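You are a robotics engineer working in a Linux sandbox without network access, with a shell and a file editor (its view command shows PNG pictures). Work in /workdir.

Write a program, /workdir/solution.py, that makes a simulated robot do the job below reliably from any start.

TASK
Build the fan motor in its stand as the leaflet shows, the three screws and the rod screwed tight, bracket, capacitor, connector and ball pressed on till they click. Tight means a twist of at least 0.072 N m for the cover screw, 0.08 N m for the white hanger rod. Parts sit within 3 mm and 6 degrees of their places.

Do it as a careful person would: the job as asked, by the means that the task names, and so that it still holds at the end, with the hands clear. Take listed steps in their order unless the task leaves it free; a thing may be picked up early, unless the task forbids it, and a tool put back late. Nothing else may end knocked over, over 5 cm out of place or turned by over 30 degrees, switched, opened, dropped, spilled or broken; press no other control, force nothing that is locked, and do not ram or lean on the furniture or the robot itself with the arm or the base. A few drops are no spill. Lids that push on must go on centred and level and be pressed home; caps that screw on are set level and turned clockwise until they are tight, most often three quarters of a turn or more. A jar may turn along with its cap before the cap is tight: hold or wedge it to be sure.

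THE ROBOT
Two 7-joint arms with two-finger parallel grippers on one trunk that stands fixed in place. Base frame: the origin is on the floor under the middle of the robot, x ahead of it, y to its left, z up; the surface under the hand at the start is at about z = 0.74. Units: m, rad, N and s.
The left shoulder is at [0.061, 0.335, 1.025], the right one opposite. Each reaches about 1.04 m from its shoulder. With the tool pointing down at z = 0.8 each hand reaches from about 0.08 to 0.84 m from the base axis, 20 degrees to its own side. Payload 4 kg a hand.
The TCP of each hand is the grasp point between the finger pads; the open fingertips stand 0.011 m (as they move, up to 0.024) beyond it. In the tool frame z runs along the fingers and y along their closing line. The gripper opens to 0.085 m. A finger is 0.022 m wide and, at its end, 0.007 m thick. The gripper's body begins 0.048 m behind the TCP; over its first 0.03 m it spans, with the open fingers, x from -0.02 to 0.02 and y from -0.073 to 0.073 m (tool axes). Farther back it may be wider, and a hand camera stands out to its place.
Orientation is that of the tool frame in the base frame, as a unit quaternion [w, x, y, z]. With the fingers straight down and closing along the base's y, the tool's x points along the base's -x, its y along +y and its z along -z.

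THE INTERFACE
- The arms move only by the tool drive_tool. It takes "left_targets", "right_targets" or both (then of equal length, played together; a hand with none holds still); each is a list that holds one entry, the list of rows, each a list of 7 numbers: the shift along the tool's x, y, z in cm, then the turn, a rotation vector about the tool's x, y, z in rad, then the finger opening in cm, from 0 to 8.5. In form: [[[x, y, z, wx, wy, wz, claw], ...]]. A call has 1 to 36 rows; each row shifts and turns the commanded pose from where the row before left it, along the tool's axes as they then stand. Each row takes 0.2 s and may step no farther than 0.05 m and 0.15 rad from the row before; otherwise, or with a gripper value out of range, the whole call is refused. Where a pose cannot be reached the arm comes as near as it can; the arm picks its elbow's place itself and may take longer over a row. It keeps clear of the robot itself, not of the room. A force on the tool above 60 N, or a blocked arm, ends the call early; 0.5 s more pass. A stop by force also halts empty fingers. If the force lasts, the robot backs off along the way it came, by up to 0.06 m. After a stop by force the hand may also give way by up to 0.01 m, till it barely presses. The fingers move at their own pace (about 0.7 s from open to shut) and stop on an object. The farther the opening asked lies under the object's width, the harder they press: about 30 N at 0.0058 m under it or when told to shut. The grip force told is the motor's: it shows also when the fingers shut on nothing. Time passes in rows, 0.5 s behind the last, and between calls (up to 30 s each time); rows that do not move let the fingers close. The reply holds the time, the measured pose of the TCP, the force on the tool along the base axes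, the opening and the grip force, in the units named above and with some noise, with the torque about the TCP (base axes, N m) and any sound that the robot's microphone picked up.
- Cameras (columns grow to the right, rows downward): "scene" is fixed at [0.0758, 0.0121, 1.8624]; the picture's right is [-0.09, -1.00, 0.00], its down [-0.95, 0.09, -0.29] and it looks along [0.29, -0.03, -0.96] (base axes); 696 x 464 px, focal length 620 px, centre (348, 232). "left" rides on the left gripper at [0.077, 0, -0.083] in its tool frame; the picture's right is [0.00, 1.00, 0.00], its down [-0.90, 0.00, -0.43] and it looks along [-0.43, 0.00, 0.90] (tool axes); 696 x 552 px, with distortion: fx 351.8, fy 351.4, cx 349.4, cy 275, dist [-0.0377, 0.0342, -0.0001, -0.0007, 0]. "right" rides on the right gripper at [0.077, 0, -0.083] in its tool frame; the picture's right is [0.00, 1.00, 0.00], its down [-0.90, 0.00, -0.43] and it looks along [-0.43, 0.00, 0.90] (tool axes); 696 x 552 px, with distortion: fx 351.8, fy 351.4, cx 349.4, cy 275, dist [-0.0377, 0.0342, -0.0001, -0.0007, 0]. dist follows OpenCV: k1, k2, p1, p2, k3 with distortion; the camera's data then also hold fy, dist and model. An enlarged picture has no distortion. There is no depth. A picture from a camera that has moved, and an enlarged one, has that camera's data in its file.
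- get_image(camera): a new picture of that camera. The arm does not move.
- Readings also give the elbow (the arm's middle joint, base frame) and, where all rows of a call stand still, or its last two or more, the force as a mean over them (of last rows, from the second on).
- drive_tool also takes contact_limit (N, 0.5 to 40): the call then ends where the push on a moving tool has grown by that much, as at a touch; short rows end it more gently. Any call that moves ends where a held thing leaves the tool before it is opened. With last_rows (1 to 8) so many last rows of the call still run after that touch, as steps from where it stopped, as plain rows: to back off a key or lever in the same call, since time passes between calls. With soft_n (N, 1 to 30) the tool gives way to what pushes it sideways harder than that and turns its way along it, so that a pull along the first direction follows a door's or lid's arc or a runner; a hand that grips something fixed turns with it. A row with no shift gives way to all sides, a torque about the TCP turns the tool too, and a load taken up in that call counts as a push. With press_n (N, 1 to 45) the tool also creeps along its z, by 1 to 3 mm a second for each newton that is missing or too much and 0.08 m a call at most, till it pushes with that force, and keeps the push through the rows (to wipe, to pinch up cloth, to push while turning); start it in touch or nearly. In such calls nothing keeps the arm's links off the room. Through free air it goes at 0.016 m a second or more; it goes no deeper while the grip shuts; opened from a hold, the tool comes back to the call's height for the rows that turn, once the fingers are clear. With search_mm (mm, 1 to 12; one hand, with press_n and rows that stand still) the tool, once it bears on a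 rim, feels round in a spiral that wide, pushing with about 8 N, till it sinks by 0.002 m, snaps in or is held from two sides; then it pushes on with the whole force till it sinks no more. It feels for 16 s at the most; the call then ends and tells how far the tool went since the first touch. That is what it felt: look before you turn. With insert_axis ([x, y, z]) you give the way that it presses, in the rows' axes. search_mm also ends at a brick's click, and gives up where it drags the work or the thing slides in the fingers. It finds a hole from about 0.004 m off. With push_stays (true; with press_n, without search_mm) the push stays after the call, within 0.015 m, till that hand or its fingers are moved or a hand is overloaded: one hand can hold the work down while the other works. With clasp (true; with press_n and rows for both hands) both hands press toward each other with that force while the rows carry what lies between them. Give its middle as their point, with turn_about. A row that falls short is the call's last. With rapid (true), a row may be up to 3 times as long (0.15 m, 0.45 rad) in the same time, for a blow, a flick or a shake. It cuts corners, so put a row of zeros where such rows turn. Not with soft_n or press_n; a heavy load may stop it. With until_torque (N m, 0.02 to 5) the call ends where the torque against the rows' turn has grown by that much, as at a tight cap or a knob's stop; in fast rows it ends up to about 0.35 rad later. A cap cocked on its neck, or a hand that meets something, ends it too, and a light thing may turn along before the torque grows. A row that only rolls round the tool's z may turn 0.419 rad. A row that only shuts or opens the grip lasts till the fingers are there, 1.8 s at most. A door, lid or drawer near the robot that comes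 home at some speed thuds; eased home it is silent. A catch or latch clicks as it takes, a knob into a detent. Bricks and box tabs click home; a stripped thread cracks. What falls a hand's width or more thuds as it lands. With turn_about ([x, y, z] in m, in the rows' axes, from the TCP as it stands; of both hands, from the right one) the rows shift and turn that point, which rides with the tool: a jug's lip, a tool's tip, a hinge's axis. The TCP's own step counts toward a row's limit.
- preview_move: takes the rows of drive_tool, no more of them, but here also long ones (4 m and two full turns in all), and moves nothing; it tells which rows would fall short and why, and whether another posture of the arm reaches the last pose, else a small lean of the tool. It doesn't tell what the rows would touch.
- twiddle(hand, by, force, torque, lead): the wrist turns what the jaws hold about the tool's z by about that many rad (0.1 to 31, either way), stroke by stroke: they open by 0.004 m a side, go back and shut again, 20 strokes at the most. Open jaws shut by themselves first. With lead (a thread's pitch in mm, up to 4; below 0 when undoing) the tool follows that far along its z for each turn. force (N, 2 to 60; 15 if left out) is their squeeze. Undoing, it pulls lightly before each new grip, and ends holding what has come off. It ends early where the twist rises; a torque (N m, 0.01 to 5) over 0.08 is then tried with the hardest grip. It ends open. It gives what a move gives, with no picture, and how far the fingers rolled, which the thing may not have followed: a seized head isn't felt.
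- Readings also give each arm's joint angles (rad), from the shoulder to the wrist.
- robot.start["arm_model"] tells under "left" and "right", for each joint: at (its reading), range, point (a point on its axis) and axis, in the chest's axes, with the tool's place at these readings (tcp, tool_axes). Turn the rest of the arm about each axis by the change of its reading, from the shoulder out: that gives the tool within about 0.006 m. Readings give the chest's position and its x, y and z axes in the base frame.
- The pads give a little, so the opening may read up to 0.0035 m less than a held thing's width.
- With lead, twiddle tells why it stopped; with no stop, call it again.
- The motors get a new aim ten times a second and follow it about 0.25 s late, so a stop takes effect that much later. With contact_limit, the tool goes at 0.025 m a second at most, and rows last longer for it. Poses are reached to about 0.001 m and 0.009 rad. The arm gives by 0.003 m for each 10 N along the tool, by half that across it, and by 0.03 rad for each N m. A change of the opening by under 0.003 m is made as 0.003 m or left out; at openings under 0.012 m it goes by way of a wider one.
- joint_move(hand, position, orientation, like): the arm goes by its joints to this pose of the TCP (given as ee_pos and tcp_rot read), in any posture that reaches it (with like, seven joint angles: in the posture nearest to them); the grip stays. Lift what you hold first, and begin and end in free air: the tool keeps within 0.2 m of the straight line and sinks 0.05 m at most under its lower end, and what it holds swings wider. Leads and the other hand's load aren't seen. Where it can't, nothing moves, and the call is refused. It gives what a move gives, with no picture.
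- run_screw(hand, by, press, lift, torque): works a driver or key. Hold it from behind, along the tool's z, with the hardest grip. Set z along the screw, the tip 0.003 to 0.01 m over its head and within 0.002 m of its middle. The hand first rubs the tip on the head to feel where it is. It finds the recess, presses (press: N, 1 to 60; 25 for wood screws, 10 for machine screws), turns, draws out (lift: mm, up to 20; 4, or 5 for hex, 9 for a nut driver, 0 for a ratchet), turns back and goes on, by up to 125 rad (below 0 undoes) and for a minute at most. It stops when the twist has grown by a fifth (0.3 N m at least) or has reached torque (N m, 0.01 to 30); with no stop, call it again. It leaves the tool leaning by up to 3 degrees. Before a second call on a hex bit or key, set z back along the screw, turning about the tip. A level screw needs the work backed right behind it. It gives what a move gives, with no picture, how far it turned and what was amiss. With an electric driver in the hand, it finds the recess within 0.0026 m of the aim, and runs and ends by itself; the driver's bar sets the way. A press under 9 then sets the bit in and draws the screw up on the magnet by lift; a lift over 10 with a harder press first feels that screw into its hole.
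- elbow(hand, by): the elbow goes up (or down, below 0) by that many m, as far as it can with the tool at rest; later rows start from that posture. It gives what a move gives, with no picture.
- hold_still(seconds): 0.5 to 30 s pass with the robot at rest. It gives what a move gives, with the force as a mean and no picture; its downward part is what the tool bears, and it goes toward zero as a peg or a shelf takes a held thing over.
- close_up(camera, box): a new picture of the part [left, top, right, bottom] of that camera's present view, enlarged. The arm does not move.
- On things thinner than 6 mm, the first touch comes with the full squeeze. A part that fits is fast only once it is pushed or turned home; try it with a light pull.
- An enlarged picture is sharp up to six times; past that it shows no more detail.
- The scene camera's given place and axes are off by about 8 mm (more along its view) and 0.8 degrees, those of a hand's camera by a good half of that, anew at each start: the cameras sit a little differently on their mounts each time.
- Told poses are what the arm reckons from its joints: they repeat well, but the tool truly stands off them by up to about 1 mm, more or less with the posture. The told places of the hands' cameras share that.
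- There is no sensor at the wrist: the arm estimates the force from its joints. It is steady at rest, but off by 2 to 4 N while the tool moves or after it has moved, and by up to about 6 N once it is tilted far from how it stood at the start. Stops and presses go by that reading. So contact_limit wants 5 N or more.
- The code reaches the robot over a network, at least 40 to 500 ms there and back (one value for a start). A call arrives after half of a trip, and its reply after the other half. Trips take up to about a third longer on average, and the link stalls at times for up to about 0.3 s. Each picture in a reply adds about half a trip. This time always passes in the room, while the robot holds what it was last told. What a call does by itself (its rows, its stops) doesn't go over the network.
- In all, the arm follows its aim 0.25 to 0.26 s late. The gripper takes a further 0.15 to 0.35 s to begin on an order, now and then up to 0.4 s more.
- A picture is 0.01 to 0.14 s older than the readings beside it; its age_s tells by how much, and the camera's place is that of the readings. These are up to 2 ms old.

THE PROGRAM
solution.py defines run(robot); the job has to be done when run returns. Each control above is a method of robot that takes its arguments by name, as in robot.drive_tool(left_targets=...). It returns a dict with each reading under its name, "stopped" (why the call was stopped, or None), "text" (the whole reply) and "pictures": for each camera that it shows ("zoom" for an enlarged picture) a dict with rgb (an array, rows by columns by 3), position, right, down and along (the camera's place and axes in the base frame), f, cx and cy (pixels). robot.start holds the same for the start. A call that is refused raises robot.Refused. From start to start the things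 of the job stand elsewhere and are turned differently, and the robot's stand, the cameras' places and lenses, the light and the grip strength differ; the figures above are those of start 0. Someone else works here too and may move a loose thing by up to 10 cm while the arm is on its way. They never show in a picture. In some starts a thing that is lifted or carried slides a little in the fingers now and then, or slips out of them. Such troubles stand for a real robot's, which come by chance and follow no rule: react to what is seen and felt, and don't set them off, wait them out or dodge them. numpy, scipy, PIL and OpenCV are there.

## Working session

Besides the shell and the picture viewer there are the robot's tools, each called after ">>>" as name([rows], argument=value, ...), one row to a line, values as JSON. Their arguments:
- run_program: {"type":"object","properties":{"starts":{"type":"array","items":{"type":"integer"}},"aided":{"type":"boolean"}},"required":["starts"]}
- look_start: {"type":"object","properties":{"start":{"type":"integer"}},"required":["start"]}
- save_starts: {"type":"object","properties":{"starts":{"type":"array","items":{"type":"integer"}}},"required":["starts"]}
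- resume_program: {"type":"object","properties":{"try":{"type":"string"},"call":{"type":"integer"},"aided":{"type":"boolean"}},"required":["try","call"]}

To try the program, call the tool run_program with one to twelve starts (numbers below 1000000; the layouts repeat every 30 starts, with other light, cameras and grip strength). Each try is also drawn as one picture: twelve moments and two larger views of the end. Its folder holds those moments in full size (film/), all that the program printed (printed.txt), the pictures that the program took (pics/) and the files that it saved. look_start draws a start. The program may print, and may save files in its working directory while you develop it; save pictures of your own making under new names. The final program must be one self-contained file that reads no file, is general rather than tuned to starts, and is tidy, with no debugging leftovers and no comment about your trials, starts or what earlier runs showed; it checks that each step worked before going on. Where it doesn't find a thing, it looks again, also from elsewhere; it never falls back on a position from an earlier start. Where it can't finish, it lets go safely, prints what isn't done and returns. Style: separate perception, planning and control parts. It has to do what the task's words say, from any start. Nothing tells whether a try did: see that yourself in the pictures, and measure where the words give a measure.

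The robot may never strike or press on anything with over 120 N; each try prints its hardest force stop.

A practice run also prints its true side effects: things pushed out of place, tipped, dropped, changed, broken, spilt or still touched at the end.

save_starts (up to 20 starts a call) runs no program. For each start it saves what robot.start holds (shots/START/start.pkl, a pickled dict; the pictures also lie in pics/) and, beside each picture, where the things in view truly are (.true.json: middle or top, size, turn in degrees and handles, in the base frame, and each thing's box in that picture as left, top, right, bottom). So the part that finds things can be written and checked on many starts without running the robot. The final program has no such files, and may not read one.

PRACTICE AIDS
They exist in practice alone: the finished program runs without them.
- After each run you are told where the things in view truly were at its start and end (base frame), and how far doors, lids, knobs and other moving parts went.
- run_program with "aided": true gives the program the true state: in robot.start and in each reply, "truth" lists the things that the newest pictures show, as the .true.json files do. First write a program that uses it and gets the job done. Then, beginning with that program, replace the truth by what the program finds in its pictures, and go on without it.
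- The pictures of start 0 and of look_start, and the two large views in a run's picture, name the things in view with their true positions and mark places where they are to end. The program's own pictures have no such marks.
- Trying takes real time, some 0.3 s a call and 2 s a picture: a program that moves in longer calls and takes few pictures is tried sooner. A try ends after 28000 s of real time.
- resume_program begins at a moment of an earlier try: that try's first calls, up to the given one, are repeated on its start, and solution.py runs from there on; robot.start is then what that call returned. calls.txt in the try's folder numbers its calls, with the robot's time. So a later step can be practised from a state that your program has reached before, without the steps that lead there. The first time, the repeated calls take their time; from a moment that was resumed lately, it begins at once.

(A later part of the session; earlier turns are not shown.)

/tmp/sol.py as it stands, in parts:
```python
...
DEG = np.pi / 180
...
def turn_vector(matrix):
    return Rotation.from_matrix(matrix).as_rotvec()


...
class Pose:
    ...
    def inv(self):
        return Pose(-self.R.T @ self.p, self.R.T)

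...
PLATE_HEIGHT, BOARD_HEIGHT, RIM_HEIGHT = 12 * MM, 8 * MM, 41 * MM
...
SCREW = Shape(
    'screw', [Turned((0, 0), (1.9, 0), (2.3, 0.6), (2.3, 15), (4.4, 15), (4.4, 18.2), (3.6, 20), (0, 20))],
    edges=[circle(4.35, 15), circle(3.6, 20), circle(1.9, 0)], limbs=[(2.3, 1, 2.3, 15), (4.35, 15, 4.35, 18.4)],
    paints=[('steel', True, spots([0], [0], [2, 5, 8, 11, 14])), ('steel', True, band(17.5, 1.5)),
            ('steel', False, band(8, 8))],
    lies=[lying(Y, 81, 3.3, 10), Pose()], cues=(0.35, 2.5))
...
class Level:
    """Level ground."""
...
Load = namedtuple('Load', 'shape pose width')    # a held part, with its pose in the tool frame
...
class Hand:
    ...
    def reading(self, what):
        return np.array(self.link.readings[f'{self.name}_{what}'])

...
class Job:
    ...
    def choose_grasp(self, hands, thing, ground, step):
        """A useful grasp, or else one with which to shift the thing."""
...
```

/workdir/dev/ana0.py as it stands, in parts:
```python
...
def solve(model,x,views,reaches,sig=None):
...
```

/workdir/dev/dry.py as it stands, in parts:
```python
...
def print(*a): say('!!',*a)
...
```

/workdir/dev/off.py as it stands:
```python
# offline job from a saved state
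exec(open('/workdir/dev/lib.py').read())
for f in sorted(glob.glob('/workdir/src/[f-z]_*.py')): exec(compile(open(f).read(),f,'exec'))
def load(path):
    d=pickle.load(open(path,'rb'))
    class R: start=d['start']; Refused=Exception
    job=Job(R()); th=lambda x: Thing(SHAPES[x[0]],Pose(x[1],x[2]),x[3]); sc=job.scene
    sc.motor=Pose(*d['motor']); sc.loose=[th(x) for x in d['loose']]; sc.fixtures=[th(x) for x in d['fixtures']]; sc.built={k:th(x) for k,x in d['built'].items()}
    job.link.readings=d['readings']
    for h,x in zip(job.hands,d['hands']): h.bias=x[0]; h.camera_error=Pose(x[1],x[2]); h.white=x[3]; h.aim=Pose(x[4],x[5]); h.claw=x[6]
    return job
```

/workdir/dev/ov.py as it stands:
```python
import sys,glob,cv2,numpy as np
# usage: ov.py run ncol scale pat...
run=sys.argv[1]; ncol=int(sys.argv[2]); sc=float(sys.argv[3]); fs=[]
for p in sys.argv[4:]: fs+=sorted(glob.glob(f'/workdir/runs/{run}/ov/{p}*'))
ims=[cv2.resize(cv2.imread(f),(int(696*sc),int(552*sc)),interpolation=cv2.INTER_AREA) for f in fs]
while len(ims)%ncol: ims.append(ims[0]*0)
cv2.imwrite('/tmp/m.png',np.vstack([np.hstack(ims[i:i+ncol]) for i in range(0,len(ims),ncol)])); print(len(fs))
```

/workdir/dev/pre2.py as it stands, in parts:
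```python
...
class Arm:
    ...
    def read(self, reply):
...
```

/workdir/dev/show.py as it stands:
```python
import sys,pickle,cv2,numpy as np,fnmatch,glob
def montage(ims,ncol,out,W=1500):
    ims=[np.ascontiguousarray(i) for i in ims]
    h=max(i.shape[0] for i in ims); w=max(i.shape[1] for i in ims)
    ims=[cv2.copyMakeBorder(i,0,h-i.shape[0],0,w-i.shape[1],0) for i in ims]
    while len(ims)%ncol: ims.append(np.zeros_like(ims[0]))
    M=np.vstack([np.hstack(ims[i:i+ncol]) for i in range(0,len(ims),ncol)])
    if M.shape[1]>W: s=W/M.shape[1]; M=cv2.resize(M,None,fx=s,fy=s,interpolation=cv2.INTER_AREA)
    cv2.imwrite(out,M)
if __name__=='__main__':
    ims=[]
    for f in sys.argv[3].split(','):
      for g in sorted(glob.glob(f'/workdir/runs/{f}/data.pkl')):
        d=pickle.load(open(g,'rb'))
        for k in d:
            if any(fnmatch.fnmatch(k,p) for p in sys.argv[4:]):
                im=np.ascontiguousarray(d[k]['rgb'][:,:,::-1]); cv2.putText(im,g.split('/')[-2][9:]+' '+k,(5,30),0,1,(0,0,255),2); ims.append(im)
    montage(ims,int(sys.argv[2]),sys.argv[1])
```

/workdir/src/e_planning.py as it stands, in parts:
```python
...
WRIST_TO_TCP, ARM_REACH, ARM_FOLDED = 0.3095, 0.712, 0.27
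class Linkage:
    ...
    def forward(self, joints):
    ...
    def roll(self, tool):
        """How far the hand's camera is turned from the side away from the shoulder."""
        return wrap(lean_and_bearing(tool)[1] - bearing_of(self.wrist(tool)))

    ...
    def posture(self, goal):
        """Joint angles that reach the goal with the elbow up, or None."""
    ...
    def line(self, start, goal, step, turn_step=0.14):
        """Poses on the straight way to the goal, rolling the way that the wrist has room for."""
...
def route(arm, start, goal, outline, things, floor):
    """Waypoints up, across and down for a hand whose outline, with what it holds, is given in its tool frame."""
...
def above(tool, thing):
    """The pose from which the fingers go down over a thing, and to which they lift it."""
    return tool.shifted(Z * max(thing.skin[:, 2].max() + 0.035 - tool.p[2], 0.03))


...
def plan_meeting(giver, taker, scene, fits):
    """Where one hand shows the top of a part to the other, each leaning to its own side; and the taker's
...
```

```bash
cd /workdir && W=220 dev/lg 030_start2 820 1010 "sank\|elbow\]\|remeasured" | head -120; ls runs/030_start2
```

```text
 824 1861 regard bracket shift (1.2 -0.3 0) turn 1.4 edges [0.79, 0.57] spot (1.2 -0.4 -0.2) (0.2 1.4 0.5) q 0.69 eye 159 truth d(-0.8 -0.7 0.6) t0 y-90.0
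 827 1868 over seat 1.70
 829 1872 pushed 20 0.00 0.00 (569.6 106.0 863.6)
 830 1874 !! drive_tool ['heard: snap']
 831 1876 pushed 30 0.00 0.00 (569.2 106.0 859.3)
 833 1880 MISSED aim left (569.2 106.0 889.3) (-0.4 0.7 -8.8) [ 0.7 0.8 0.6 1.4 -0.5 1.1 -1.6]
 841 1892 inspect bracket miss (0.2 -0.1 0.0) [0.88, 0.58] free (0.1 -0.8 0.1) tilt 2.4 [0.82, 0.68] truth d(-0.6 -0.6 0.2) t0 y-89.0
 841 1892 ===== capacitor cpu 62 21:24
 849 1909 examined right capacitor q 0.73 (444.0 -252.2 756.2) tilt 90.0 yaw 4.1 moved (-0.5 -3.2 -10.7) truth d(0.0 -0.2 0.2) t90 y80.0
 849 1909 grasp right right in footing (0.0 -21.6 24.9) lean 55 tilt 55 roll 120 open 38.50
 851 1916 !! drive_tool ['stopped in row 10 (right hand): the arm was blocked (upper arm on something outside); the commanded pose is now the measured one']
 851 1916 PRINT capacitor: the right hand was stopped: stopped in row 10 (right hand): the arm was blocked (upper arm on something outside); the commanded pose is now the measured one
 857 1924 examined right capacitor q 0.70 (444.1 -252.1 756.2) tilt 90.0 yaw 3.7 moved (0.1 0.1 0.0) truth d(0.1 -0.1 0.2) t90 y80.0
 857 1924 grasp right right in footing (0 -21.6 24.9) lean 55 tilt 55 roll 120 open 38.50
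 859 1932 !! drive_tool ['stopped in row 10 (right hand): the arm was blocked (upper arm on something outside); the commanded pose is now the measured one']
 859 1932 PRINT capacitor: the right hand was stopped: stopped in row 10 (right hand): the arm was blocked (upper arm on something outside); the commanded pose is now the measured one
 865 1940 examined right capacitor q 0.63 (443.5 -252.0 756.2) tilt 90.0 yaw 3.7 moved (-0.6 0.1 0) truth d(-0.5 0 0.2) t90 y80.0
 865 1940 grasp right right in footing (0 -21.6 22.9) lean 55 tilt 55 roll 120 open 38.50
 867 1947 !! drive_tool ['stopped in row 10 (right hand): the arm was blocked (upper arm on something outside); the commanded pose is now the measured one']
 867 1947 PRINT capacitor: the right hand was stopped: stopped in row 10 (right hand): the arm was blocked (upper arm on something outside); the commanded pose is now the measured one
 873 1955 examined right capacitor q 0.61 (443.6 -252.1 756.2) tilt 90.0 yaw 4.4 moved (0.1 -0.1 0.0) truth d(-0.4 -0.1 0.2) t90 y80.0
 873 1955 grasp right right in footing (0 -21.6 22.9) lean 55 tilt 55 roll 120 open 38.50
 875 1962 !! drive_tool ['stopped in row 10 (right hand): the arm was blocked (upper arm on something outside); the commanded pose is now the measured one']
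 875 1962 PRINT capacitor: the right hand was stopped: stopped in row 10 (right hand): the arm was blocked (upper arm on something outside); the commanded pose is now the measured one
 881 1970 examined right capacitor q 0.67 (443.8 -252.0 756.2) tilt 90.0 yaw 3.7 moved (0.3 0.2 0.0) truth d(-0.2 0.0 0.2) t90 y80.0
 881 1970 grasp right right in footing (0.0 -21.6 24.9) lean 55 tilt 55 roll 120 open 38.50
 883 1977 !! drive_tool ['stopped in row 10 (right hand): the arm was blocked (upper arm on something outside); the commanded pose is now the measured one']
 883 1977 PRINT capacitor: the right hand was stopped: stopped in row 10 (right hand): the arm was blocked (upper arm on something outside); the commanded pose is now the measured one
 889 1985 examined right capacitor q 0.66 (443.8 -252.0 756.2) tilt 90.0 yaw 3.7 moved (-0.1 0 0) truth d(-0.2 0.0 0.2) t90 y80.0
 889 1985 grasp right right in footing (0.0 -21.6 22.9) lean 55 tilt 55 roll 120 open 38.50
 891 1992 !! drive_tool ['stopped in row 10 (right hand): the arm was blocked (upper arm on something outside); the commanded pose is now the measured one']
 891 1992 PRINT capacitor: the right hand was stopped: stopped in row 10 (right hand): the arm was blocked (upper arm on something outside); the commanded pose is now the measured one
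 897 2000 examined right capacitor q 0.73 (443.9 -252.1 756.2) tilt 90.0 yaw 3.7 moved (0.1 -0.1 0.0) truth d(-0.1 -0.1 0.2) t90 y80.0
 897 2000 grasp right right in footing (0.0 -21.6 22.9) lean 55 tilt 55 roll 120 open 38.50
 899 2007 !! drive_tool ['stopped in row 10 (right hand): the arm was blocked (upper arm on something outside); the commanded pose is now the measured one']
 899 2007 PRINT capacitor: the right hand was stopped: stopped in row 10 (right hand): the arm was blocked (upper arm on something outside); the commanded pose is now the measured one
 905 2016 examined right capacitor q 0.73 (443.8 -252.1 756.2) tilt 90.0 yaw 3.8 moved (-0.1 0.1 0) truth d(-0.2 -0.1 0.2) t90 y80.0
 905 2016 grasp right right in footing (0 -21.6 24.9) lean 55 tilt 55 roll 120 open 38.50
 907 2023 !! drive_tool ['stopped in row 10 (right hand): the arm was blocked (upper arm on something outside); the commanded pose is now the measured one']
 907 2023 PRINT capacitor: the right hand was stopped: stopped in row 10 (right hand): the arm was blocked (upper arm on something outside); the commanded pose is now the measured one
 913 2031 examined right capacitor q 0.64 (443.5 -252.1 756.2) tilt 90.0 yaw 3.7 moved (-0.3 0 0) truth d(-0.5 -0.1 0.2) t90 y80.0
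 913 2031 grasp right right in footing (0.0 -21.6 24.9) lean 55 tilt 55 roll 120 open 38.50
 915 2038 !! drive_tool ['stopped in row 10 (right hand): the arm was blocked (upper arm on something outside); the commanded pose is now the measured one']
 915 2038 PRINT capacitor: the right hand was stopped: stopped in row 10 (right hand): the arm was blocked (upper arm on something outside); the commanded pose is now the measured one
 921 2046 examined right capacitor q 0.68 (443.9 -252.0 756.2) tilt 90.0 yaw 3.8 moved (0.4 0.1 0.0) truth d(-0.1 0 0.2) t90 y80.0
 921 2046 grasp right right in footing (0.0 -21.6 24.9) lean 55 tilt 55 roll 120 open 38.50
 923 2054 !! drive_tool ['stopped in row 10 (right hand): the arm was blocked (upper arm on something outside); the commanded pose is now the measured one']
 923 2054 PRINT capacitor: the right hand was stopped: stopped in row 10 (right hand): the arm was blocked (upper arm on something outside); the commanded pose is now the measured one
 923 2054 PRINT giving up at the capacitor; not done: capacitor, connector, rod, bell, ball
 925 2061 end cpu 68
calls.txt
film
film.png
log.txt
ov
pics
printed.txt
rec.pkl
solution.py
state_0064.pkl
state_0120.pkl
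state_0155.pkl
state_0191.pkl
state_0250.pkl
state_0298.pkl
state_0333.pkl
state_0482.pkl
state_0638.pkl
state_0753.pkl
state_0790.pkl
state_0841.pkl
```

```bash
cd /workdir && W=220 dev/lg 030_start7 480 720 "sank\|'elbow'\]\|remeasured" | head -90; cat runs/030_start7/printed.txt | tail -30
```

```text
 483 958 wound 6.20 first 390 last 210 
 492 973 nipped True 
 495 976 likeness 0.99
 502 987 gauged -0.90
 502 987 ===== screw 3 cpu 46 21:10
 510 999 examined right screw q 0.69 (337.3 -111.4 751.9) tilt 81.0 yaw 57.5 moved (-1.3 0.9 0) truth d(0.3 -0.4 0.9) t81 y178.0
 510 999 grasp pass right in footing (-13.0 0.0 24.6) lean 0 tilt 0 roll 20 open 19.00
 514 1004 hover (-0.5 0.6 0) edge 0.45
 517 1010 picked opening 4.00 in hand (2.5 0.0 22.9) grip 35.20
 519 1015 !! drive_tool ['stopped in row 11 (right hand): the arm was blocked (upper arm on something outside); the commanded pose is now the measured one']
 519 1015 PRINT screw 3: the right hand was stopped: stopped in row 11 (right hand): the arm was blocked (upper arm on something outside); the commanded pose is now the measured one
 526 1028 laid down (478.3 -118.6 751.0) tilt 81.0 yaw 47.2
 532 1034 examined right screw q 0.65 (477.8 -118.9 751.9) tilt 81.0 yaw 44.5 moved (-0.5 -0.3 0.9) truth d(0.8 -0.9 0.9) t81 y165.0
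 532 1034 grasp pass right in footing (-13.0 0.0 24.6) lean 0 tilt 0 roll 18 open 19.00
 536 1038 hover (0.6 0.1 0.0) edge 0.49
 539 1044 picked opening 4.00 in hand (2.3 0.0 22.9) grip 35.40
 541 1049 !! drive_tool ['stopped in row 13 (right hand): the arm was blocked (upper arm on something outside); the commanded pose is now the measured one']
 541 1049 PRINT screw 3: the right hand was stopped: stopped in row 13 (right hand): the arm was blocked (upper arm on something outside); the commanded pose is now the measured one
 548 1062 laid down (478.2 -118.9 751.0) tilt 81.1 yaw 46.5
 554 1068 examined right screw q 0.66 (478.8 -117.8 751.9) tilt 81.0 yaw 47.8 moved (0.5 1.1 0.9) truth d(0.8 -0.8 0.9) t81 y165.0
 554 1068 grasp pass right in footing (-13.0 0.0 24.6) lean 0 tilt 0 roll 20 open 13.00
 558 1073 hover (0.6 0.1 0.0) edge 0.49
 561 1079 picked opening 4.00 in hand (2.4 0.0 22.9) grip 35.10
 563 1083 !! drive_tool ['stopped in row 12 (right hand): the arm was blocked (upper arm on something outside); the commanded pose is now the measured one']
 563 1083 PRINT screw 3: the right hand was stopped: stopped in row 12 (right hand): the arm was blocked (upper arm on something outside); the commanded pose is now the measured one
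 565 1088 MISSED aim right (470.5 -127.8 836.0) (-0.4 -6.8 -3.6) [ 0.3 0.6 -0.3 1.8 0.2 0.8 0.2]
 571 1097 laid down (478.3 -118.9 751.1) tilt 81.0 yaw 48.4
 577 1103 examined right screw q 0.67 (477.8 -118.3 751.9) tilt 81.0 yaw 49.4 moved (-0.5 0.6 0.8) truth d(0.8 -0.3 0.9) t81 y167.0
 577 1103 grasp pass right in footing (-13.0 0.0 24.6) lean 0 tilt 0 roll 19 open 19.00
 581 1108 hover (0.8 0.1 0.0) edge 0.45
 584 1114 picked opening 4.00 in hand (2.6 0.0 22.9) grip 35.50
 586 1118 !! drive_tool ['stopped in row 12 (right hand): the arm was blocked (upper arm on something outside); the commanded pose is now the measured one']
 586 1118 PRINT screw 3: the right hand was stopped: stopped in row 12 (right hand): the arm was blocked (upper arm on something outside); the commanded pose is now the measured one
 593 1131 laid down (478.2 -118.5 750.9) tilt 81.0 yaw 48.8
 599 1137 examined right screw q 0.66 (477.6 -118.5 751.9) tilt 81.0 yaw 45.8 moved (-0.7 0.1 1.0) truth d(0.6 -0.5 0.9) t81 y165.0
 599 1137 grasp pass left in footing (-13.0 0.0 24.6) lean 0 tilt 0 roll -86 open 19.00
 607 1151 examined left screw q 0.44 (477.9 -119.0 751.9) tilt 81.0 yaw 48.1 moved (0.3 -0.5 0.0) truth d(0.9 -1.0 0.9) t81 y165.0
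 607 1151 grasp pass left in footing (-13.0 0.0 24.6) lean 0 tilt 0 roll 96 open 19.00
 611 1158 hover (-0.1 0.8 0.0) edge 0.45
 614 1164 picked opening 3.50 in hand (2.4 0.0 22.9) grip 36.00
 624 1182 spotted (-0.5 0.5 -0.6) [-1.9 -1.8 -0.9] [0.59, 0.61] truth d(-0.7 0.2 -1.1) t44 y67.0
 634 1202 passed; in hand (-0.1 0.0 36.4) opening 8.80
 646 1225 regard screw shift (0.6 -0.3 -1.5) turn 0.0 edges [0.65, 0.5] spot (0.7 -0.3 -1.4) (0.2 -1.1 0.0) q 0.58 eye 176 truth d(1.1 0 0.5) t2 y-56.0
 649 1230 over seat 5.20
 657 1242 gauged 3.70
 691 1379 wound 6.08 first 150 last -30 
 700 1393 nipped True 
 703 1396 likeness 0.99
 710 1407 gauged -0.60
 710 1407 ===== collar cpu 51 21:18
 716 1414 examined right collar q 0.82 (346.3 -166.9 757.6) yaw 0 moved (1.1 -0.2 0) truth d(1.3 -0.9 0.6) t0 y-69.0
 716 1414 grasp work right in footing (0.0 0.0 28.9) lean 0 tilt 0 roll -30 open 35.50
 720 1420 hover (-0.1 0 0.0) edge 0.85
stator: the fingers met something at the stator
screw 3: the right hand was stopped: stopped in row 11 (right hand): the arm was blocked (upper arm on something outside); the commanded pose is now the measured one
screw 3: the right hand was stopped: stopped in row 13 (right hand): the arm was blocked (upper arm on something outside); the commanded pose is now the measured one
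screw 3: the right hand was stopped: stopped in row 12 (right hand): the arm was blocked (upper arm on something outside); the commanded pose is now the measured one
screw 3: the right hand was stopped: stopped in row 12 (right hand): the arm was blocked (upper arm on something outside); the commanded pose is now the measured one
capacitor: the left hand cannot reach [ 0.3 -0.2  0.8]
capacitor: the left hand cannot reach [ 0.3 -0.2  0.8]
capacitor: the left hand cannot reach [ 0.3 -0.3  0.8]
capacitor: the left hand cannot reach [ 0.3 -0.3  0.8]
capacitor: the left hand cannot reach [ 0.3 -0.3  0.8]
capacitor: the left hand cannot reach [ 0.3 -0.3  0.8]
capacitor: the left hand cannot reach [ 0.3 -0.3  0.8]
capacitor: the left hand cannot reach [ 0.3 -0.3  0.8]
capacitor: the left hand cannot reach [ 0.3 -0.3  0.8]
capacitor: the left hand cannot reach [ 0.3 -0.3  0.8]
giving up at the capacitor; not done: capacitor, connector, rod, bell, ball
```

View /workdir/runs/030_start2/film.png

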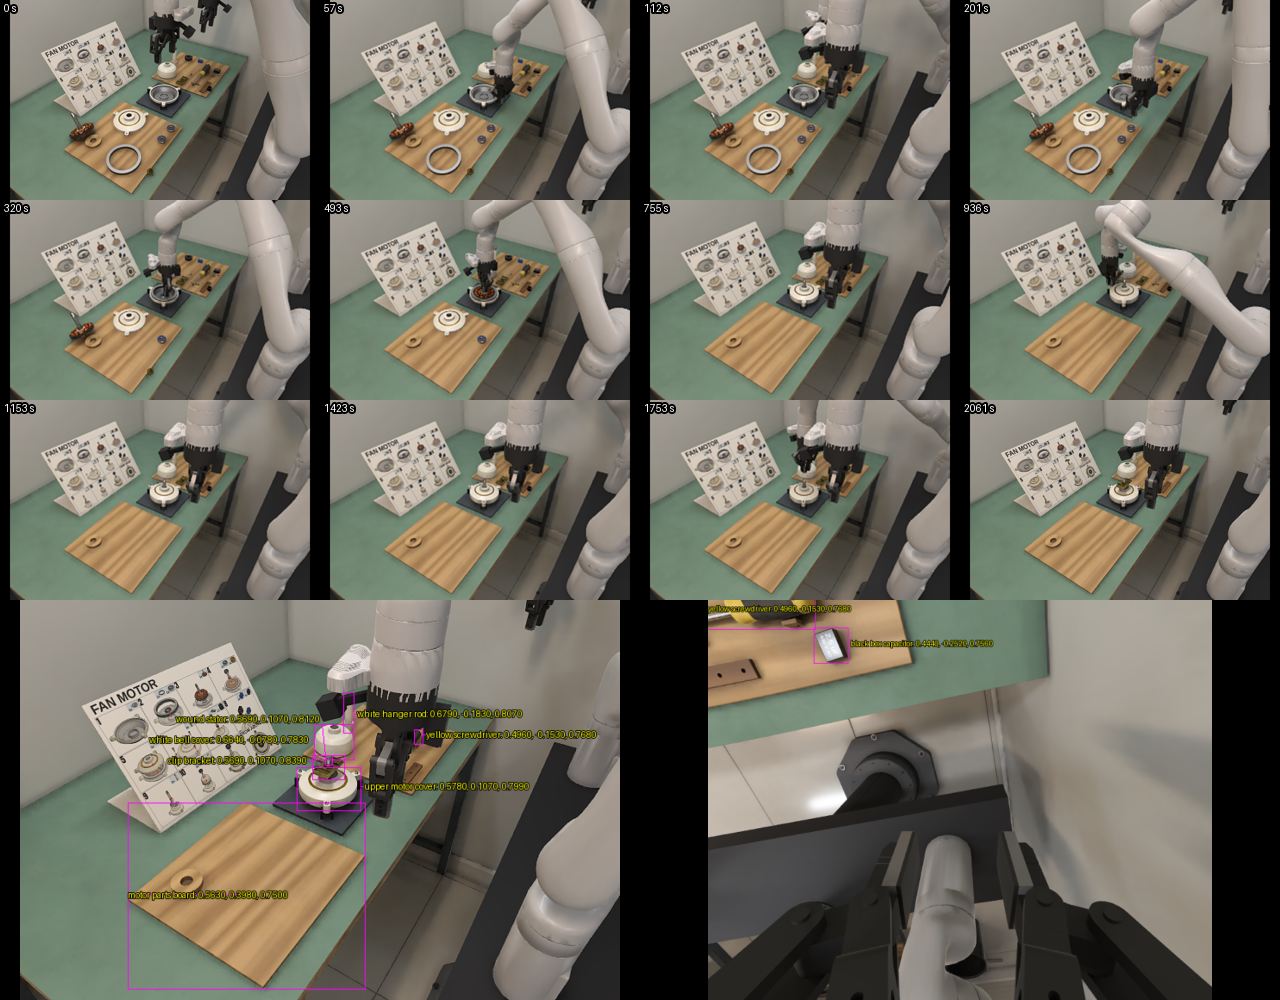

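```bash
cd /workdir && sed -n 848,853p runs/030_start2/calls.txt | cut -c1-400; cat dev/lib.py; cat dev/dry.py
```

```text
848 1909.0 s drive_tool
849 1909.3 s close_up
850 1911.9 s drive_tool
851 1915.8 s drive_tool
852 1917.4 s drive_tool
853 1920.7 s drive_tool
import glob,pickle,sys,time
for f in sorted(glob.glob('/workdir/src/[a-e]_*.py')): exec(compile(open(f).read(),f,'exec'))
sys.path.insert(0,'/workdir/dev')
from show import montage
np.set_printoptions(precision=2,suppress=True,linewidth=170)
def draw(v,shape,pose,im=None,col=(0,0,255),crop=None,txt=''):
    im=np.ascontiguousarray(v.rgb[:,:,::-1]).astype(np.uint8) if im is None else im
    P,_=v.outline(shape,pose)
    for u in v.project(P): cv2.circle(im,(int(u[0]*16),int(u[1]*16)),16,col,-1,cv2.LINE_AA,4)
    if crop:
        c=v.project(pose@shape.middle); h=max(40,shape.size*crop/v.pixel_size(pose.p))
        s=200/h; im=cv2.warpAffine(im,np.array([[s,0,200-s*c[0]],[0,s,200-s*c[1]]]),(400,400))
    cv2.putText(im,txt,(4,20),0,0.6,(0,255,255),2)
    return im
def datasets():
    return {int(g.split('start')[1].split('/')[0]):pickle.load(open(g,'rb')) for g in sorted(glob.glob('/workdir/runs/02[01]_*/data.pkl'))}
CAL=pickle.load(open('/workdir/dev/cal.pkl','rb')) if glob.glob('/workdir/dev/cal.pkl') else {}
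NAMES={'ball bearing':BEARING,'rotor ring':RING,'wound stator':STATOR,'brass spacer':SPACER,'upper motor cover':UPPER_COVER,'black collar':COLLAR,'white bell cover':BELL,'cover screw':SCREW,'clip bracket':BRACKET,'black box capacitor':CAPACITOR,'blue connector':CONNECTOR,'white hanger rod':ROD,'black hanger ball':BALL,'yellow screwdriver':DRIVER}
def cams(s,d):
    out={}
    for h in ('left','right'):
        e=Pose(*CAL[s,h]); v=View(d['cal'+h+'0'],e)
        w=np.median(sample(v.rgb,v.project(d['org']+[.0178,.007,.781]+band(0,65.5))[None])[0],0); out[h]=(e,w/w[1])
    return out
def bbox_mid(t):
    P=t.pose@t.shape.skin; return t.middle
import json
from PIL import Image
SHAPES={s.name:s for s in list(globals().values()) if isinstance(s,Shape)}
def records(run,tag=''):
    f=open(f'/workdir/runs/{run}/rec.pkl','rb'); out=[]
    while True:
        try: r=pickle.load(f)
        except EOFError: break
        r['run']=run
        if r['tag'].startswith(tag): out.append(r)
    return out
@functools.lru_cache(None)
def picfiles(run):
    calls=[int(l.split()[0]) for l in open(f'/workdir/runs/{run}/calls.txt') if 'close_up' in l]
    fs=sorted(glob.glob(f'/workdir/runs/{run}/pics/*_zoom.json'),key=lambda f:int(f.split('/')[-1].split('_')[0]))
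    return dict(zip(calls[::-1],[f[:-5] for f in fs[::-1]]))
def picfile(run,call): return picfiles(run)[call]
def view_of(r,off=None):
    base=picfile(r['run'],r['call'])
    p=json.load(open(base+'.json')); p['rgb']=np.array(Image.open(base+'.png').convert('RGB'))
    bl=[Thing(gripper_shape(o) if n=='gripper' else SHAPES[n],Pose(q,R)) for n,q,R,o in r['blinds']]
    v=View(p,Pose(),r['white'],[b for b in bl if b.shape.name=='gripper']); v.camera=Pose(*r['camera']); v.explain([b for b in bl if b.shape.name!='gripper'])
    return v,[Thing(SHAPES[n],Pose(q,R)) for n,q,R in r['things']]
# dry run with mock perception: python3 dev/dry.py part nparts [names]
exec(open('/workdir/dev/off.py').read())
import os,traceback
src=open('/workdir/dev/ev.py').read().split("if __name__")[0].split('\n',2)[2]; exec(src)
cv2.setNumThreads(1)
def scenes():
    os.makedirs('/workdir/dev/scenes',exist_ok=True)
    for name,make in cases():
        def get(name=name,make=make):
            f=f'/workdir/dev/scenes/{name}.pkl'
            if not os.path.exists(f):
                V,motor,T=make(); bench=motor.p[2]-RIM_HEIGHT
                found=recognise(V,[s.shape for s in leaflet_steps()]+[STRIP,DRIVER],bench,[Thing(LOWER_COVER,motor)]); out=[]
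                for t in found:
                    v=min(V,key=lambda v:np.abs((v.project(t.middle)-v.size/2)/v.size).max()); v.explain([]); g=Ground(v,t.middle,bench)
                    out.append((t.shape.name,t.pose.p,t.pose.R,t.quality,g.__dict__))
                pickle.dump((motor.p,motor.R,out),open(f,'wb'))
            return pickle.load(open(f,'rb'))
        yield name,get
START=pickle.load(open('/workdir/runs/029_start5/state_0588.pkl','rb'))['start']
class Fake:
    start=START; Refused=KeyError
    def hold_still(s,**k): return dict(START,text='')
OUT=[]
def say(*a): OUT.append(' '.join(map(str,a)))
Hand.pose=property(lambda h:getattr(h,'aim',h.home)); Hand.opening=property(lambda h:h.load.width if getattr(h,'load',None) else getattr(h,'claw',.06))
def play(h,poses,rest=0,**o):
    h.rows=getattr(h,'rows',0)+len(poses)+3
    for g in poses:
        if isinstance(g,Pose): h.aim=g
        else: h.claw=g
    if isinstance(g:=poses[-1] if len(poses) else None,Pose) and not h.arm.spans(g): say('[beyond %s %s]'%(h.name,(g.p*1e3).round()))
    return False
Hand.play=play; Hand.raise_elbow=lambda h:None; Hand.holds=lambda h,w:True; Hand.push=lambda h,*a:setattr(h.link,'snapped',True); Hand.twiddle=lambda *a:True
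class FV:
    hands=[]
    def explain(s,t): pass
    def edge_score(s,*a): return [1]
Hand.picture=lambda *a:FV()
def fit(shape,pose,*a): return pose
def held_pose(thing,tool,views):
    if len(views)<2: say('[ONE VIEW %s %s %s %s]'%(thing.shape.name,(tool.p*1e3).round(),tool.axis.round(1),LASTF))
    return thing.pose
def spot(shape,guess,*a): return Thing(shape,guess)
def looks_seated(*a): return True
def screw_head(s,v): return s
def likeness(*a): return 1
Job.nip_screw=(lambda old:lambda *a:old(*a) or True)(Job.nip_screw)
def examine(job,hand,thing):
    job.look_twice(hand,thing); return thing,getattr(thing,'ground',Level(job.scene.bench+BOARD_HEIGHT))
Job.examine=examine
def sink(job,hand,goal):
    who=sys._getframe(1).f_code.co_name
    left={'lower':8,'gauge':6,'lay_down':12}.get(who,0)*MM
    if who=='pick' and sys._getframe(1).f_locals['beyond']: left=3*MM
    hand.feel(goal.shifted(Z*left)); return left
Job.sink=sink
_cg=Job.choose_grasp
def cg(job,hands,thing,*a):
    g,p=_cg(job,hands,thing,*a); c=thing.footing.inv()@g.tool; lean=angle_between(c.axis,-Z)/DEG
    if p!='work' or lean>5 or g.opening-g.width<.013: say('%s:%s %s l%.0f o%.0f;'%(thing.shape.name,p,g.hand.name[0],lean,(g.opening-g.width)*1e3))
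    return g,p
Job.choose_grasp=cg
_psl=plan_side_look
def plan_side_look(arm,outline,things,part,holder):
    t=_psl(arm,outline,things,part,holder); eye=t@CAMERA_ON_TOOL.p
    e=part.pose@part.shape.outline(part.pose.inv()@eye)[:,:3]
    SIDE.append((part.shape.name,holder.hides(e,eye).mean(),angle_between(eye-part.middle,holder.pose@CAMERA_ON_TOOL.p-part.middle)/DEG)); return t
SIDE=[]
class Failure(Exception):
    def __init__(s,m): LASTF[:]=[m]; super().__init__(m)
LASTF=[]
_p=print
def print(*a): say('!!',*a)
def make_job(get):
    p,R,things=get(); job=Job(Fake()); job.note_motor(Pose(p,R))
    for h in job.hands: h.aim=h.home; h.claw=.06
    job.scene.fixtures=[Thing(LEAFLET,job.scene.motor@Pose([0.195,0.078,-RIM_HEIGHT]))]
    for n,q,R,ql,g in things:
        if n=='screw' and q[2]<p[2]-.035 and abs(q[1]-p[1]+.125)<.02: q=q+[.002,0,.008]
        t=Thing(SHAPES[n],Pose(q,R),ql); t.ground=Ground.__new__(Ground); t.ground.__dict__=g; job.note([t])
    job.set_up=lambda:None
    job.search=lambda *a:None
    return job
if __name__=='__main__':
    part,n=int(sys.argv[1]),int(sys.argv[2])
    for k,(name,get) in enumerate(scenes()):
        if k%n!=part or (len(sys.argv)>3 and not any(name.endswith(a) for a in sys.argv[3:])): continue
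        job=make_job(get); t0=time.process_time(); OUT.clear(); job.persist=lambda name,a,most:Job.persist(job,name,a,2)
        try: job.build(); job.withdraw()
        except Failure as f: say('FAILED',f)
        except Exception: say(traceback.format_exc())
        _p(name,'%.0fs rows %d'%(time.process_time()-t0,sum(h.rows for h in job.hands)),' '.join(OUT),flush=True)
    for s in dict.fromkeys(x[0] for x in SIDE):
        a=np.array([x[1:] for x in SIDE if x[0]==s]); _p(s,'hidden %.2f/%.2f angle %.0f/%.0f'%(np.median(a[:,0]),a[:,0].max(),np.median(a[:,1]),a[:,1].min()),end=' | ')
```

```bash
cd /workdir && cat > /tmp/t1.py <<'E'
exec(open('/workdir/dev/off.py').read())
job=load('/workdir/runs/030_start7/state_0502.pkl'); L,R=job.hands
print(R.arm.points.round(3), R.arm.axes.round(2), R.arm.at, R.arm.shoulder, R.reading('elbow'), R.arm.forward(R.reading('joint angles'))[1][3])
step=job.steps[8]
th=[t for t in job.scene.loose if t.shape is SCREW][0]
g,p=job.choose_grasp([R],th,Level(job.scene.bench+BOARD_HEIGHT),step)
R.load=Load(SCREW,g.tool.inv()@th.pose,g.width); job.scene.loose.remove(th)
showing,grip=plan_meeting(R,L,job.scene,lambda grip:True)
print('show',showing.p,showing.axis,'wrist',showing.p-showing.axis*WRIST_TO_TCP,'roll',R.arm.roll(showing)/DEG)
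q=R.arm.posture(showing); print(q,R.arm.forward(q)[1])
def track(arm,q,poses):
    for goal in poses:
        for _ in range(10):
            pose,points,axes=arm.forward(q)
            e=np.r_[goal.p-pose.p,turn_vector(goal.R@pose.R.T)]
            J=np.vstack([np.cross(axes,pose.p-points).T,axes.T])
            q=q+J.T@np.linalg.solve(J@J.T+1e-5*np.eye(6),e)
        print(q,arm.forward(q)[1][3]*1e3, arm.forward(q)[1][5]*1e3)
    return q
start=above(g.tool,th)
wps=route(R.arm,start,showing,R.outline,job.scene.things,job.scene.bench+BOARD_HEIGHT)
q=R.arm.posture(start)
for w in wps:
    print('->',w.p); q=track(R.arm,q,R.arm.line(start,w,.04)); start=w
E
python3 /tmp/t1.py
```

```text
[[ 0.06 -0.33 -0.13]
 [ 0.06 -0.34  0.  ]
 [ 0.16 -0.37  0.18]
 [ 0.26 -0.39  0.36]
 [ 0.42 -0.26  0.34]
 [ 0.51 -0.19  0.32]
 [ 0.51 -0.19  0.16]] [[ 0.    0.    1.  ]
 [ 0.22  0.97  0.  ]
 [-0.5   0.11 -0.86]
 [-0.51  0.77  0.39]
 [-0.79 -0.59  0.14]
 [-0.6   0.8   0.  ]
 [ 0.   -0.    1.  ]] [-0.23  0.53 -0.88  1.36  0.41  1.43  2.5 ] [ 0.06 -0.33  1.02] [-0.   -0.32  1.44] [ 0.   -0.32  1.44]
show [ 0.44 -0.07  0.83] [ 0.    0.59 -0.81] wrist [ 0.44 -0.25  1.08] roll 77.83148769588169
[ 0.21  0.63  0.    2.05 -1.17  0.67  2.38] [[ 0.06 -0.33  0.9 ]
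 [ 0.06 -0.34  1.02]
 [ 0.18 -0.32  1.19]
 [ 0.3  -0.28  1.36]
 [ 0.39 -0.26  1.18]
 [ 0.44 -0.25  1.08]
 [ 0.44 -0.15  0.95]]
-> [ 0.33 -0.12  0.83]
[ 0.65  0.43 -0.    2.16  0.    0.56  0.32] [ 202.79 -228.92 1407.52] [ 331.32 -123.18 1140.7 ]
-> [ 0.44 -0.07  0.83]
[ 0.61  0.43 -0.03  2.15 -0.02  0.54  0.38] [ 207.23 -234.79 1407.35] [ 335.7  -128.82 1140.59]
[ 0.5   0.44 -0.1   2.15 -0.06  0.51  0.52] [ 219.07 -250.11 1406.13] [ 346.65 -142.88 1139.44]
[ 0.38  0.45 -0.19  2.15 -0.11  0.47  0.67] [ 232.13 -266.78 1403.59] [ 357.59 -156.82 1137.01]
[ 0.27  0.48 -0.28  2.14 -0.15  0.44  0.81] [ 246.35 -285.16 1399.49] [ 368.54 -170.57 1133.33]
[ 0.15  0.51 -0.37  2.13 -0.19  0.41  0.94] [ 261.57 -305.46 1393.46] [ 379.49 -184.04 1128.41]
[ 0.04  0.55 -0.46  2.11 -0.21  0.39  1.07] [ 277.49 -327.64 1385.16] [ 390.43 -197.15 1122.27]
[-0.06  0.6  -0.55  2.1  -0.22  0.36  1.18] [ 293.68 -351.41 1374.26] [ 401.38 -209.83 1114.93]
[-0.16  0.66 -0.64  2.08 -0.22  0.34  1.28] [ 309.7  -376.23 1360.54] [ 412.33 -222.   1106.42]
[-0.24  0.72 -0.71  2.06 -0.21  0.33  1.37] [ 325.11 -401.42 1343.95] [ 423.28 -233.59 1096.78]
[-0.31  0.79 -0.78  2.04 -0.18  0.31  1.46] [ 339.54 -426.34 1324.53] [ 434.24 -244.52 1086.05]
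[-0.33  0.82 -0.81  2.03 -0.17  0.31  1.49] [ 344.99 -436.13 1315.98] [ 438.62 -248.7  1081.46]
```

```bash
cd /workdir && ls shots | head -40; python3 - <<'E'
import pickle,json,glob
import numpy as np
for s in (0,1,2,7,6,18):
    try: d=pickle.load(open(f'/workdir/shots/{s}/start.pkl','rb'))
    except Exception as e: print(e); continue
    print(s,np.round(d['right_elbow'],3),np.round(d['right_ee_pos'],3),np.round(d['left_elbow'],3))
E
```

```text
0
1
10
11
12
13
14
15
16
17
18
19
2
20
21
22
23
24
25
26
27
28
29
3
4
5
6
7
8
9
0 [ 0.154 -0.549  1.372] [ 0.405 -0.363  1.096] [0.197 0.302 1.422]
1 [ 0.268 -0.373  1.388] [ 0.511 -0.184  1.018] [0.168 0.447 1.415]
2 [ 0.272 -0.376  1.386] [ 0.511 -0.182  1.014] [0.213 0.381 1.414]
7 [ 0.263 -0.385  1.39 ] [ 0.508 -0.192  1.039] [0.224 0.356 1.411]
6 [ 0.2   -0.265  1.416] [ 0.478 -0.406  1.063] [0.205 0.243 1.41 ]
18 [ 0.18  -0.343  1.428] [ 0.432 -0.156  1.102] [0.215 0.354 1.415]
```

```bash
cd /workdir && grep -n "=====" runs/030_start17/log.txt; W=220 dev/lg 030_start17 520 640 "'elbow'\]\|remeasured" | grep -A32 "screw 3 cpu"; ls runs/030_start17/ov | tail -40 | head -30
```

```text
6:  67   154 ===== lower bearing cpu 33 20:54
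17: 102   242 ===== rotor ring cpu 34 20:55
28: 137   311 ===== stator cpu 36 20:56
39: 172   382 ===== spacer cpu 37 20:56
50: 208   457 ===== upper bearing cpu 39 20:57
61: 244   526 ===== upper cover cpu 40 20:57
72: 279   595 ===== screw 1 cpu 42 20:58
95: 373   863 ===== screw 2 cpu 43 21:03
132: 483  1164 ===== screw 3 cpu 46 21:10
0287_049_examine.jpg
0287_050_examine.jpg
0291_051_hover.jpg
0303_052_spot.jpg
0303_053_spot.jpg
0321_054_regard.jpg
0321_055_mate_upper_cover.jpg
0366_056_head.jpg
0366_057_head.jpg
0381_058_examine.jpg
0381_059_examine.jpg
0385_060_hover.jpg
0400_061_spot.jpg
0400_062_spot.jpg
0421_063_regard.jpg
0421_064_regard.jpg
0421_065_mate_upper_cover.jpg
0476_066_head.jpg
0476_067_head.jpg
0491_068_examine.jpg
0491_069_examine.jpg
0495_070_hover.jpg
0505_071_examine.jpg
0505_072_examine.jpg
0511_073_examine.jpg
0511_074_examine.jpg
0517_075_examine.jpg
0517_076_examine.jpg
0523_077_examine.jpg
0523_078_examine.jpg
```

```bash
cd /workdir && W=220 dev/lg 030_start17 483 520 "'elbow'\]\|remeasured"; python3 dev/ov.py 030_start17 3 0.7 0491 0495 0505 0511_073
```

```text
 483 1164 gauged -0.80
 483 1164 ===== screw 3 cpu 46 21:10
 491 1180 examined right screw q 0.64 (483.4 -13.2 751.8) tilt 81.0 yaw -135.9 moved (1.0 2.7 8.0) truth d(0.4 0.8 1.8) t73 y118.0
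 491 1180 grasp pass right in footing (-13.0 0.0 24.6) lean 0 tilt 0 roll 7 open 19.00
 495 1186 hover (-0.1 -0.2 0.0) edge 0.40
 496 1189 sank right left 0.00 at (492.0 -3.9 772.0)
 499 1194 PRINT screw 3: the fingers missed the screw
 505 1201 examined right screw q 0.45 (476.5 -6.9 743.8) tilt 81.0 yaw 143.1 moved (-6.9 6.3 -8.0) truth d(-0.5 0.1 0.8) t81 y71.0
 505 1201 PRINT screw 3: there is no room for the fingers at the screw
 511 1209 examined right screw q 0.47 (476.7 -7.0 743.8) tilt 81.0 yaw 146.1 moved (0.2 -0.2 0) truth d(-0.3 0 0.8) t81 y71.0
 511 1209 PRINT screw 3: there is no room for the fingers at the screw
 517 1217 examined right screw q 0.46 (476.8 -6.8 743.8) tilt 81.0 yaw 145.7 moved (0.1 0.2 0.0) truth d(-0.2 0.2 0.8) t81 y71.0
 517 1217 PRINT screw 3: there is no room for the fingers at the screw
6
```

View /tmp/m.png

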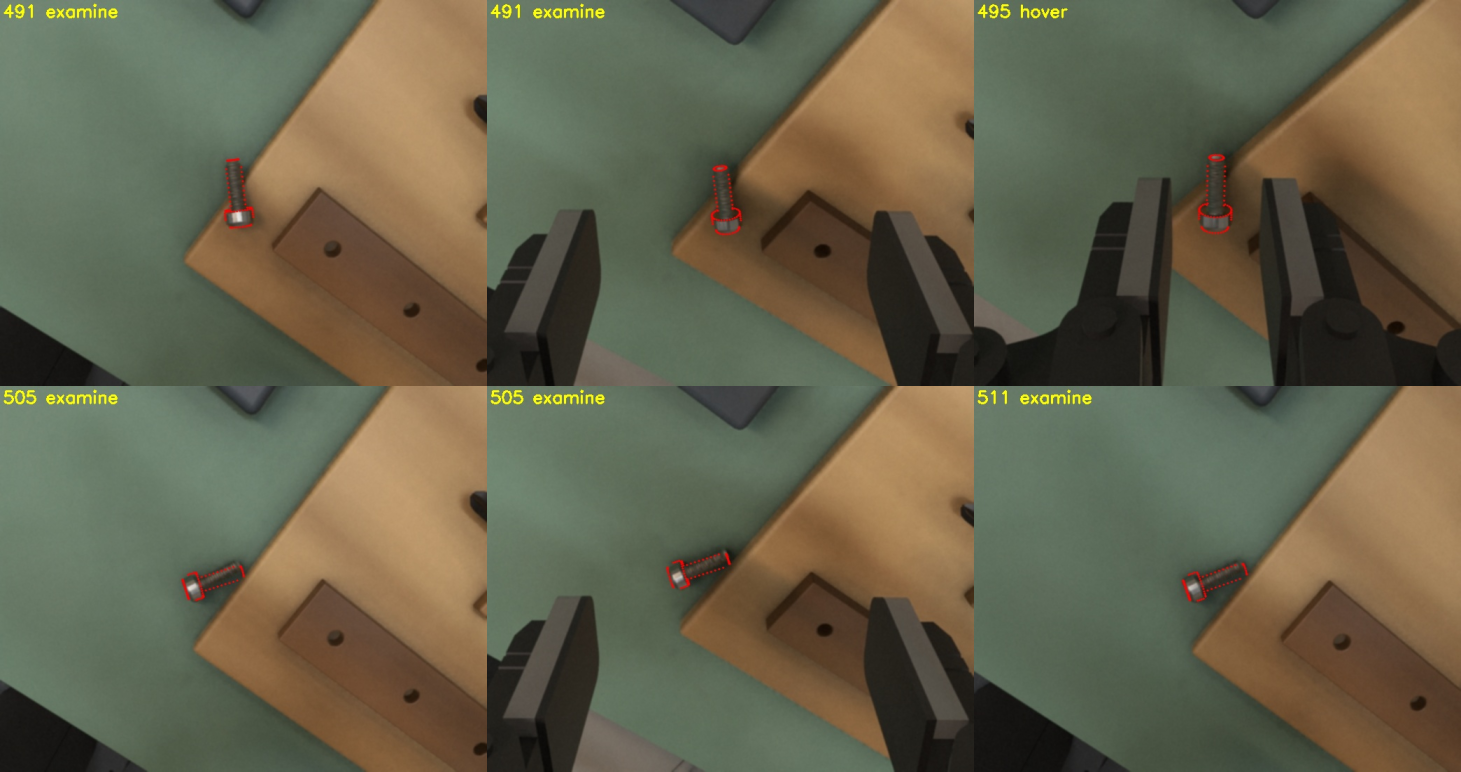

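```bash
cd /workdir && grep -h -A1 "pushed" runs/030_start*/log.txt | grep -v "^--" | sed 's/  */ /g' | cut -c1-170 | head -60; W=220 dev/lg 030_start7 130 215 "'elbow'\]\|remeasured" | grep -A22 "stator cpu"
```

```text
 700 1647 pushed 20 0.00 0.00 (468.0 6.6 861.8) F [ 0.1 -0.5 8.7] False
 701 1649 !! drive_tool ['heard: snap']
 702 1650 pushed 30 0.00 0.00 (467.6 6.7 858.7) F [-0.5 -1.9 14.5] True
 704 1655 MISSED aim right (467.6 6.7 888.7) (-0.7 -1.2 -7.8) [ 0.7 0.7 0.1 1.5 -0.1 1. -2.2]
 740 1726 pushed 20 0.00 0.00 (468.0 32.9 868.5) F [-2.1 -0.7 9.5] True
 742 1730 MISSED aim right (468.0 32.9 898.5) (-0.8 -0.7 -6.9) [ 0.8 0.7 0.1 1.4 -0.1 1.1 -2.3]
 783 1813 pushed 20 0.00 0.00 (468.3 -19.2 867.4) F [-1.8 0.6 8.3] True
 785 1817 MISSED aim right (468.3 -19.2 897.4) (-0.6 -0.4 -5.0) [ 1. 0.7 0.6 1.5 -0.4 1.1 -1.9]
 929 2193 pushed 20 0.00 0.00 (468.2 6.8 976.0) F [0.1 0.8 9.6] True
 931 2198 MISSED aim right (468.2 6.8 1006.0) (0.0 -0.2 -6.0) [ 0.9 0.6 0.3 1.3 -0.2 1.3 -1.5]
 294 595 pushed 10 1.00 0.00 (567.8 106.0 837.7) F [-2.1 1.4 4.8] False
 297 599 sank left left 5.70 at (567.3 106.2 837.9) F [-1.2 0.3 1.6]
 829 1872 pushed 20 0.00 0.00 (569.6 106.0 863.6) F [-2. 0.6 10.4] False
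 830 1874 !! drive_tool ['heard: snap']
 831 1876 pushed 30 0.00 0.00 (569.2 106.0 859.3) F [-2.2 0.7 13.8] True
 833 1880 MISSED aim left (569.2 106.0 889.3) (-0.4 0.7 -8.8) [ 0.7 0.8 0.6 1.4 -0.5 1.1 -1.6]
 786 1529 pushed 20 0.00 0.00 (469.1 154.8 863.6) F [-0.3 0.4 6.5] False
 787 1531 !! drive_tool ['heard: snap']
 788 1532 pushed 30 0.00 0.00 (469.0 155.1 859.5) F [-1.6 0.6 12.3] True
 790 1536 MISSED aim left (469.0 155.1 889.5) (-1.1 0.2 -5.1) [-2.3 -0.6 -2.3 1.7 -0.5 1. -1.5]
 132 247 ===== stator cpu 34 20:55
 138 255 examined left stator q 0.41 (633.6 554.9 795.0) tilt 28.3 yaw 0.2 moved (-3.3 7.5 -0.6) truth d(-3.4 2.9 -1.0) t29 y162.0
 138 255 grasp work left in footing (-4.9 -4.9 84.9) lean 20 tilt 8 roll 22 open 28.80
 143 261 hover (0.5 -0.7 0.0) edge 0.35
 145 265 sank left left 42.00 at (641.6 562.0 869.2)
 146 266 PRINT stator: the fingers met something at the stator
 152 272 examined left stator q 0.42 (636.1 546.7 792.5) tilt 29.8 yaw 0.2 moved (2.5 -8.2 -2.6) truth d(-0.9 -5.3 -3.5) t29 y162.0
 152 272 grasp work left in footing (-6.9 0.0 84.9) lean 20 tilt 10 roll -19 open 28.80
 157 278 hover (-0.5 0.8 0.0) edge 0.34
 159 283 sank left left 0.00 at (646.8 547.5 824.5)
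 161 287 picked opening 14.50 in hand (-23.2 0.0 82.6) grip 40.50
 172 306 regard stator shift (5.8 0.9 -3.2) turn 0.0 edges [0.6, 0.39] spot (5.6 0.8 -3.3) (-0.1 0.3 0) q 0.53 eye -150 truth d(2.7 1.7 0.9) t6 y-151.0
 176 312 sank left left 9.00 at (460.2 150.2 842.1)
 176 312 over seat 1.00
 184 324 inspect stator miss (-0.1 0.2 0.0) [0.95, 0.6] free (0 0.2 -0.1) tilt 0.7 [0.87, 0.72] truth d(0.2 -0.4 0.6) t0 y-151.0
 184 324 ===== spacer cpu 37 20:56
 190 331 examined left spacer q 0.85 (338.7 447.7 753.6) yaw 0 moved (1.2 0.3 0) truth d(0.7 -0.3 0.6) t0 y-90.0
 190 331 grasp work left in footing (0.0 0.0 25.7) lean 0 tilt 0 roll 7 open 35.50
 194 336 hover (0.3 0.1 0.0) edge 0.85
 195 338 sank left left 0.00 at (338.7 447.3 773.7)
 197 341 picked opening 21.30 in hand (0.2 0 25.4) grip 39.90
 208 361 regard spacer shift (-0.5 0.6 0) turn 0.0 edges [0.76, 0.63] spot (-0.7 0.7 0.1) (-0.4 0.7 0) q 0.71 eye -160 truth d(0.6 -0.5 0.8) t1 y-69.0
 211 368 sank left left 7.80 at (468.0 157.3 818.8)
```

```bash
cd /workdir && python3 dev/ov.py 030_start7 3 0.75 0138 0143 0152 0157
```

```text
6
```

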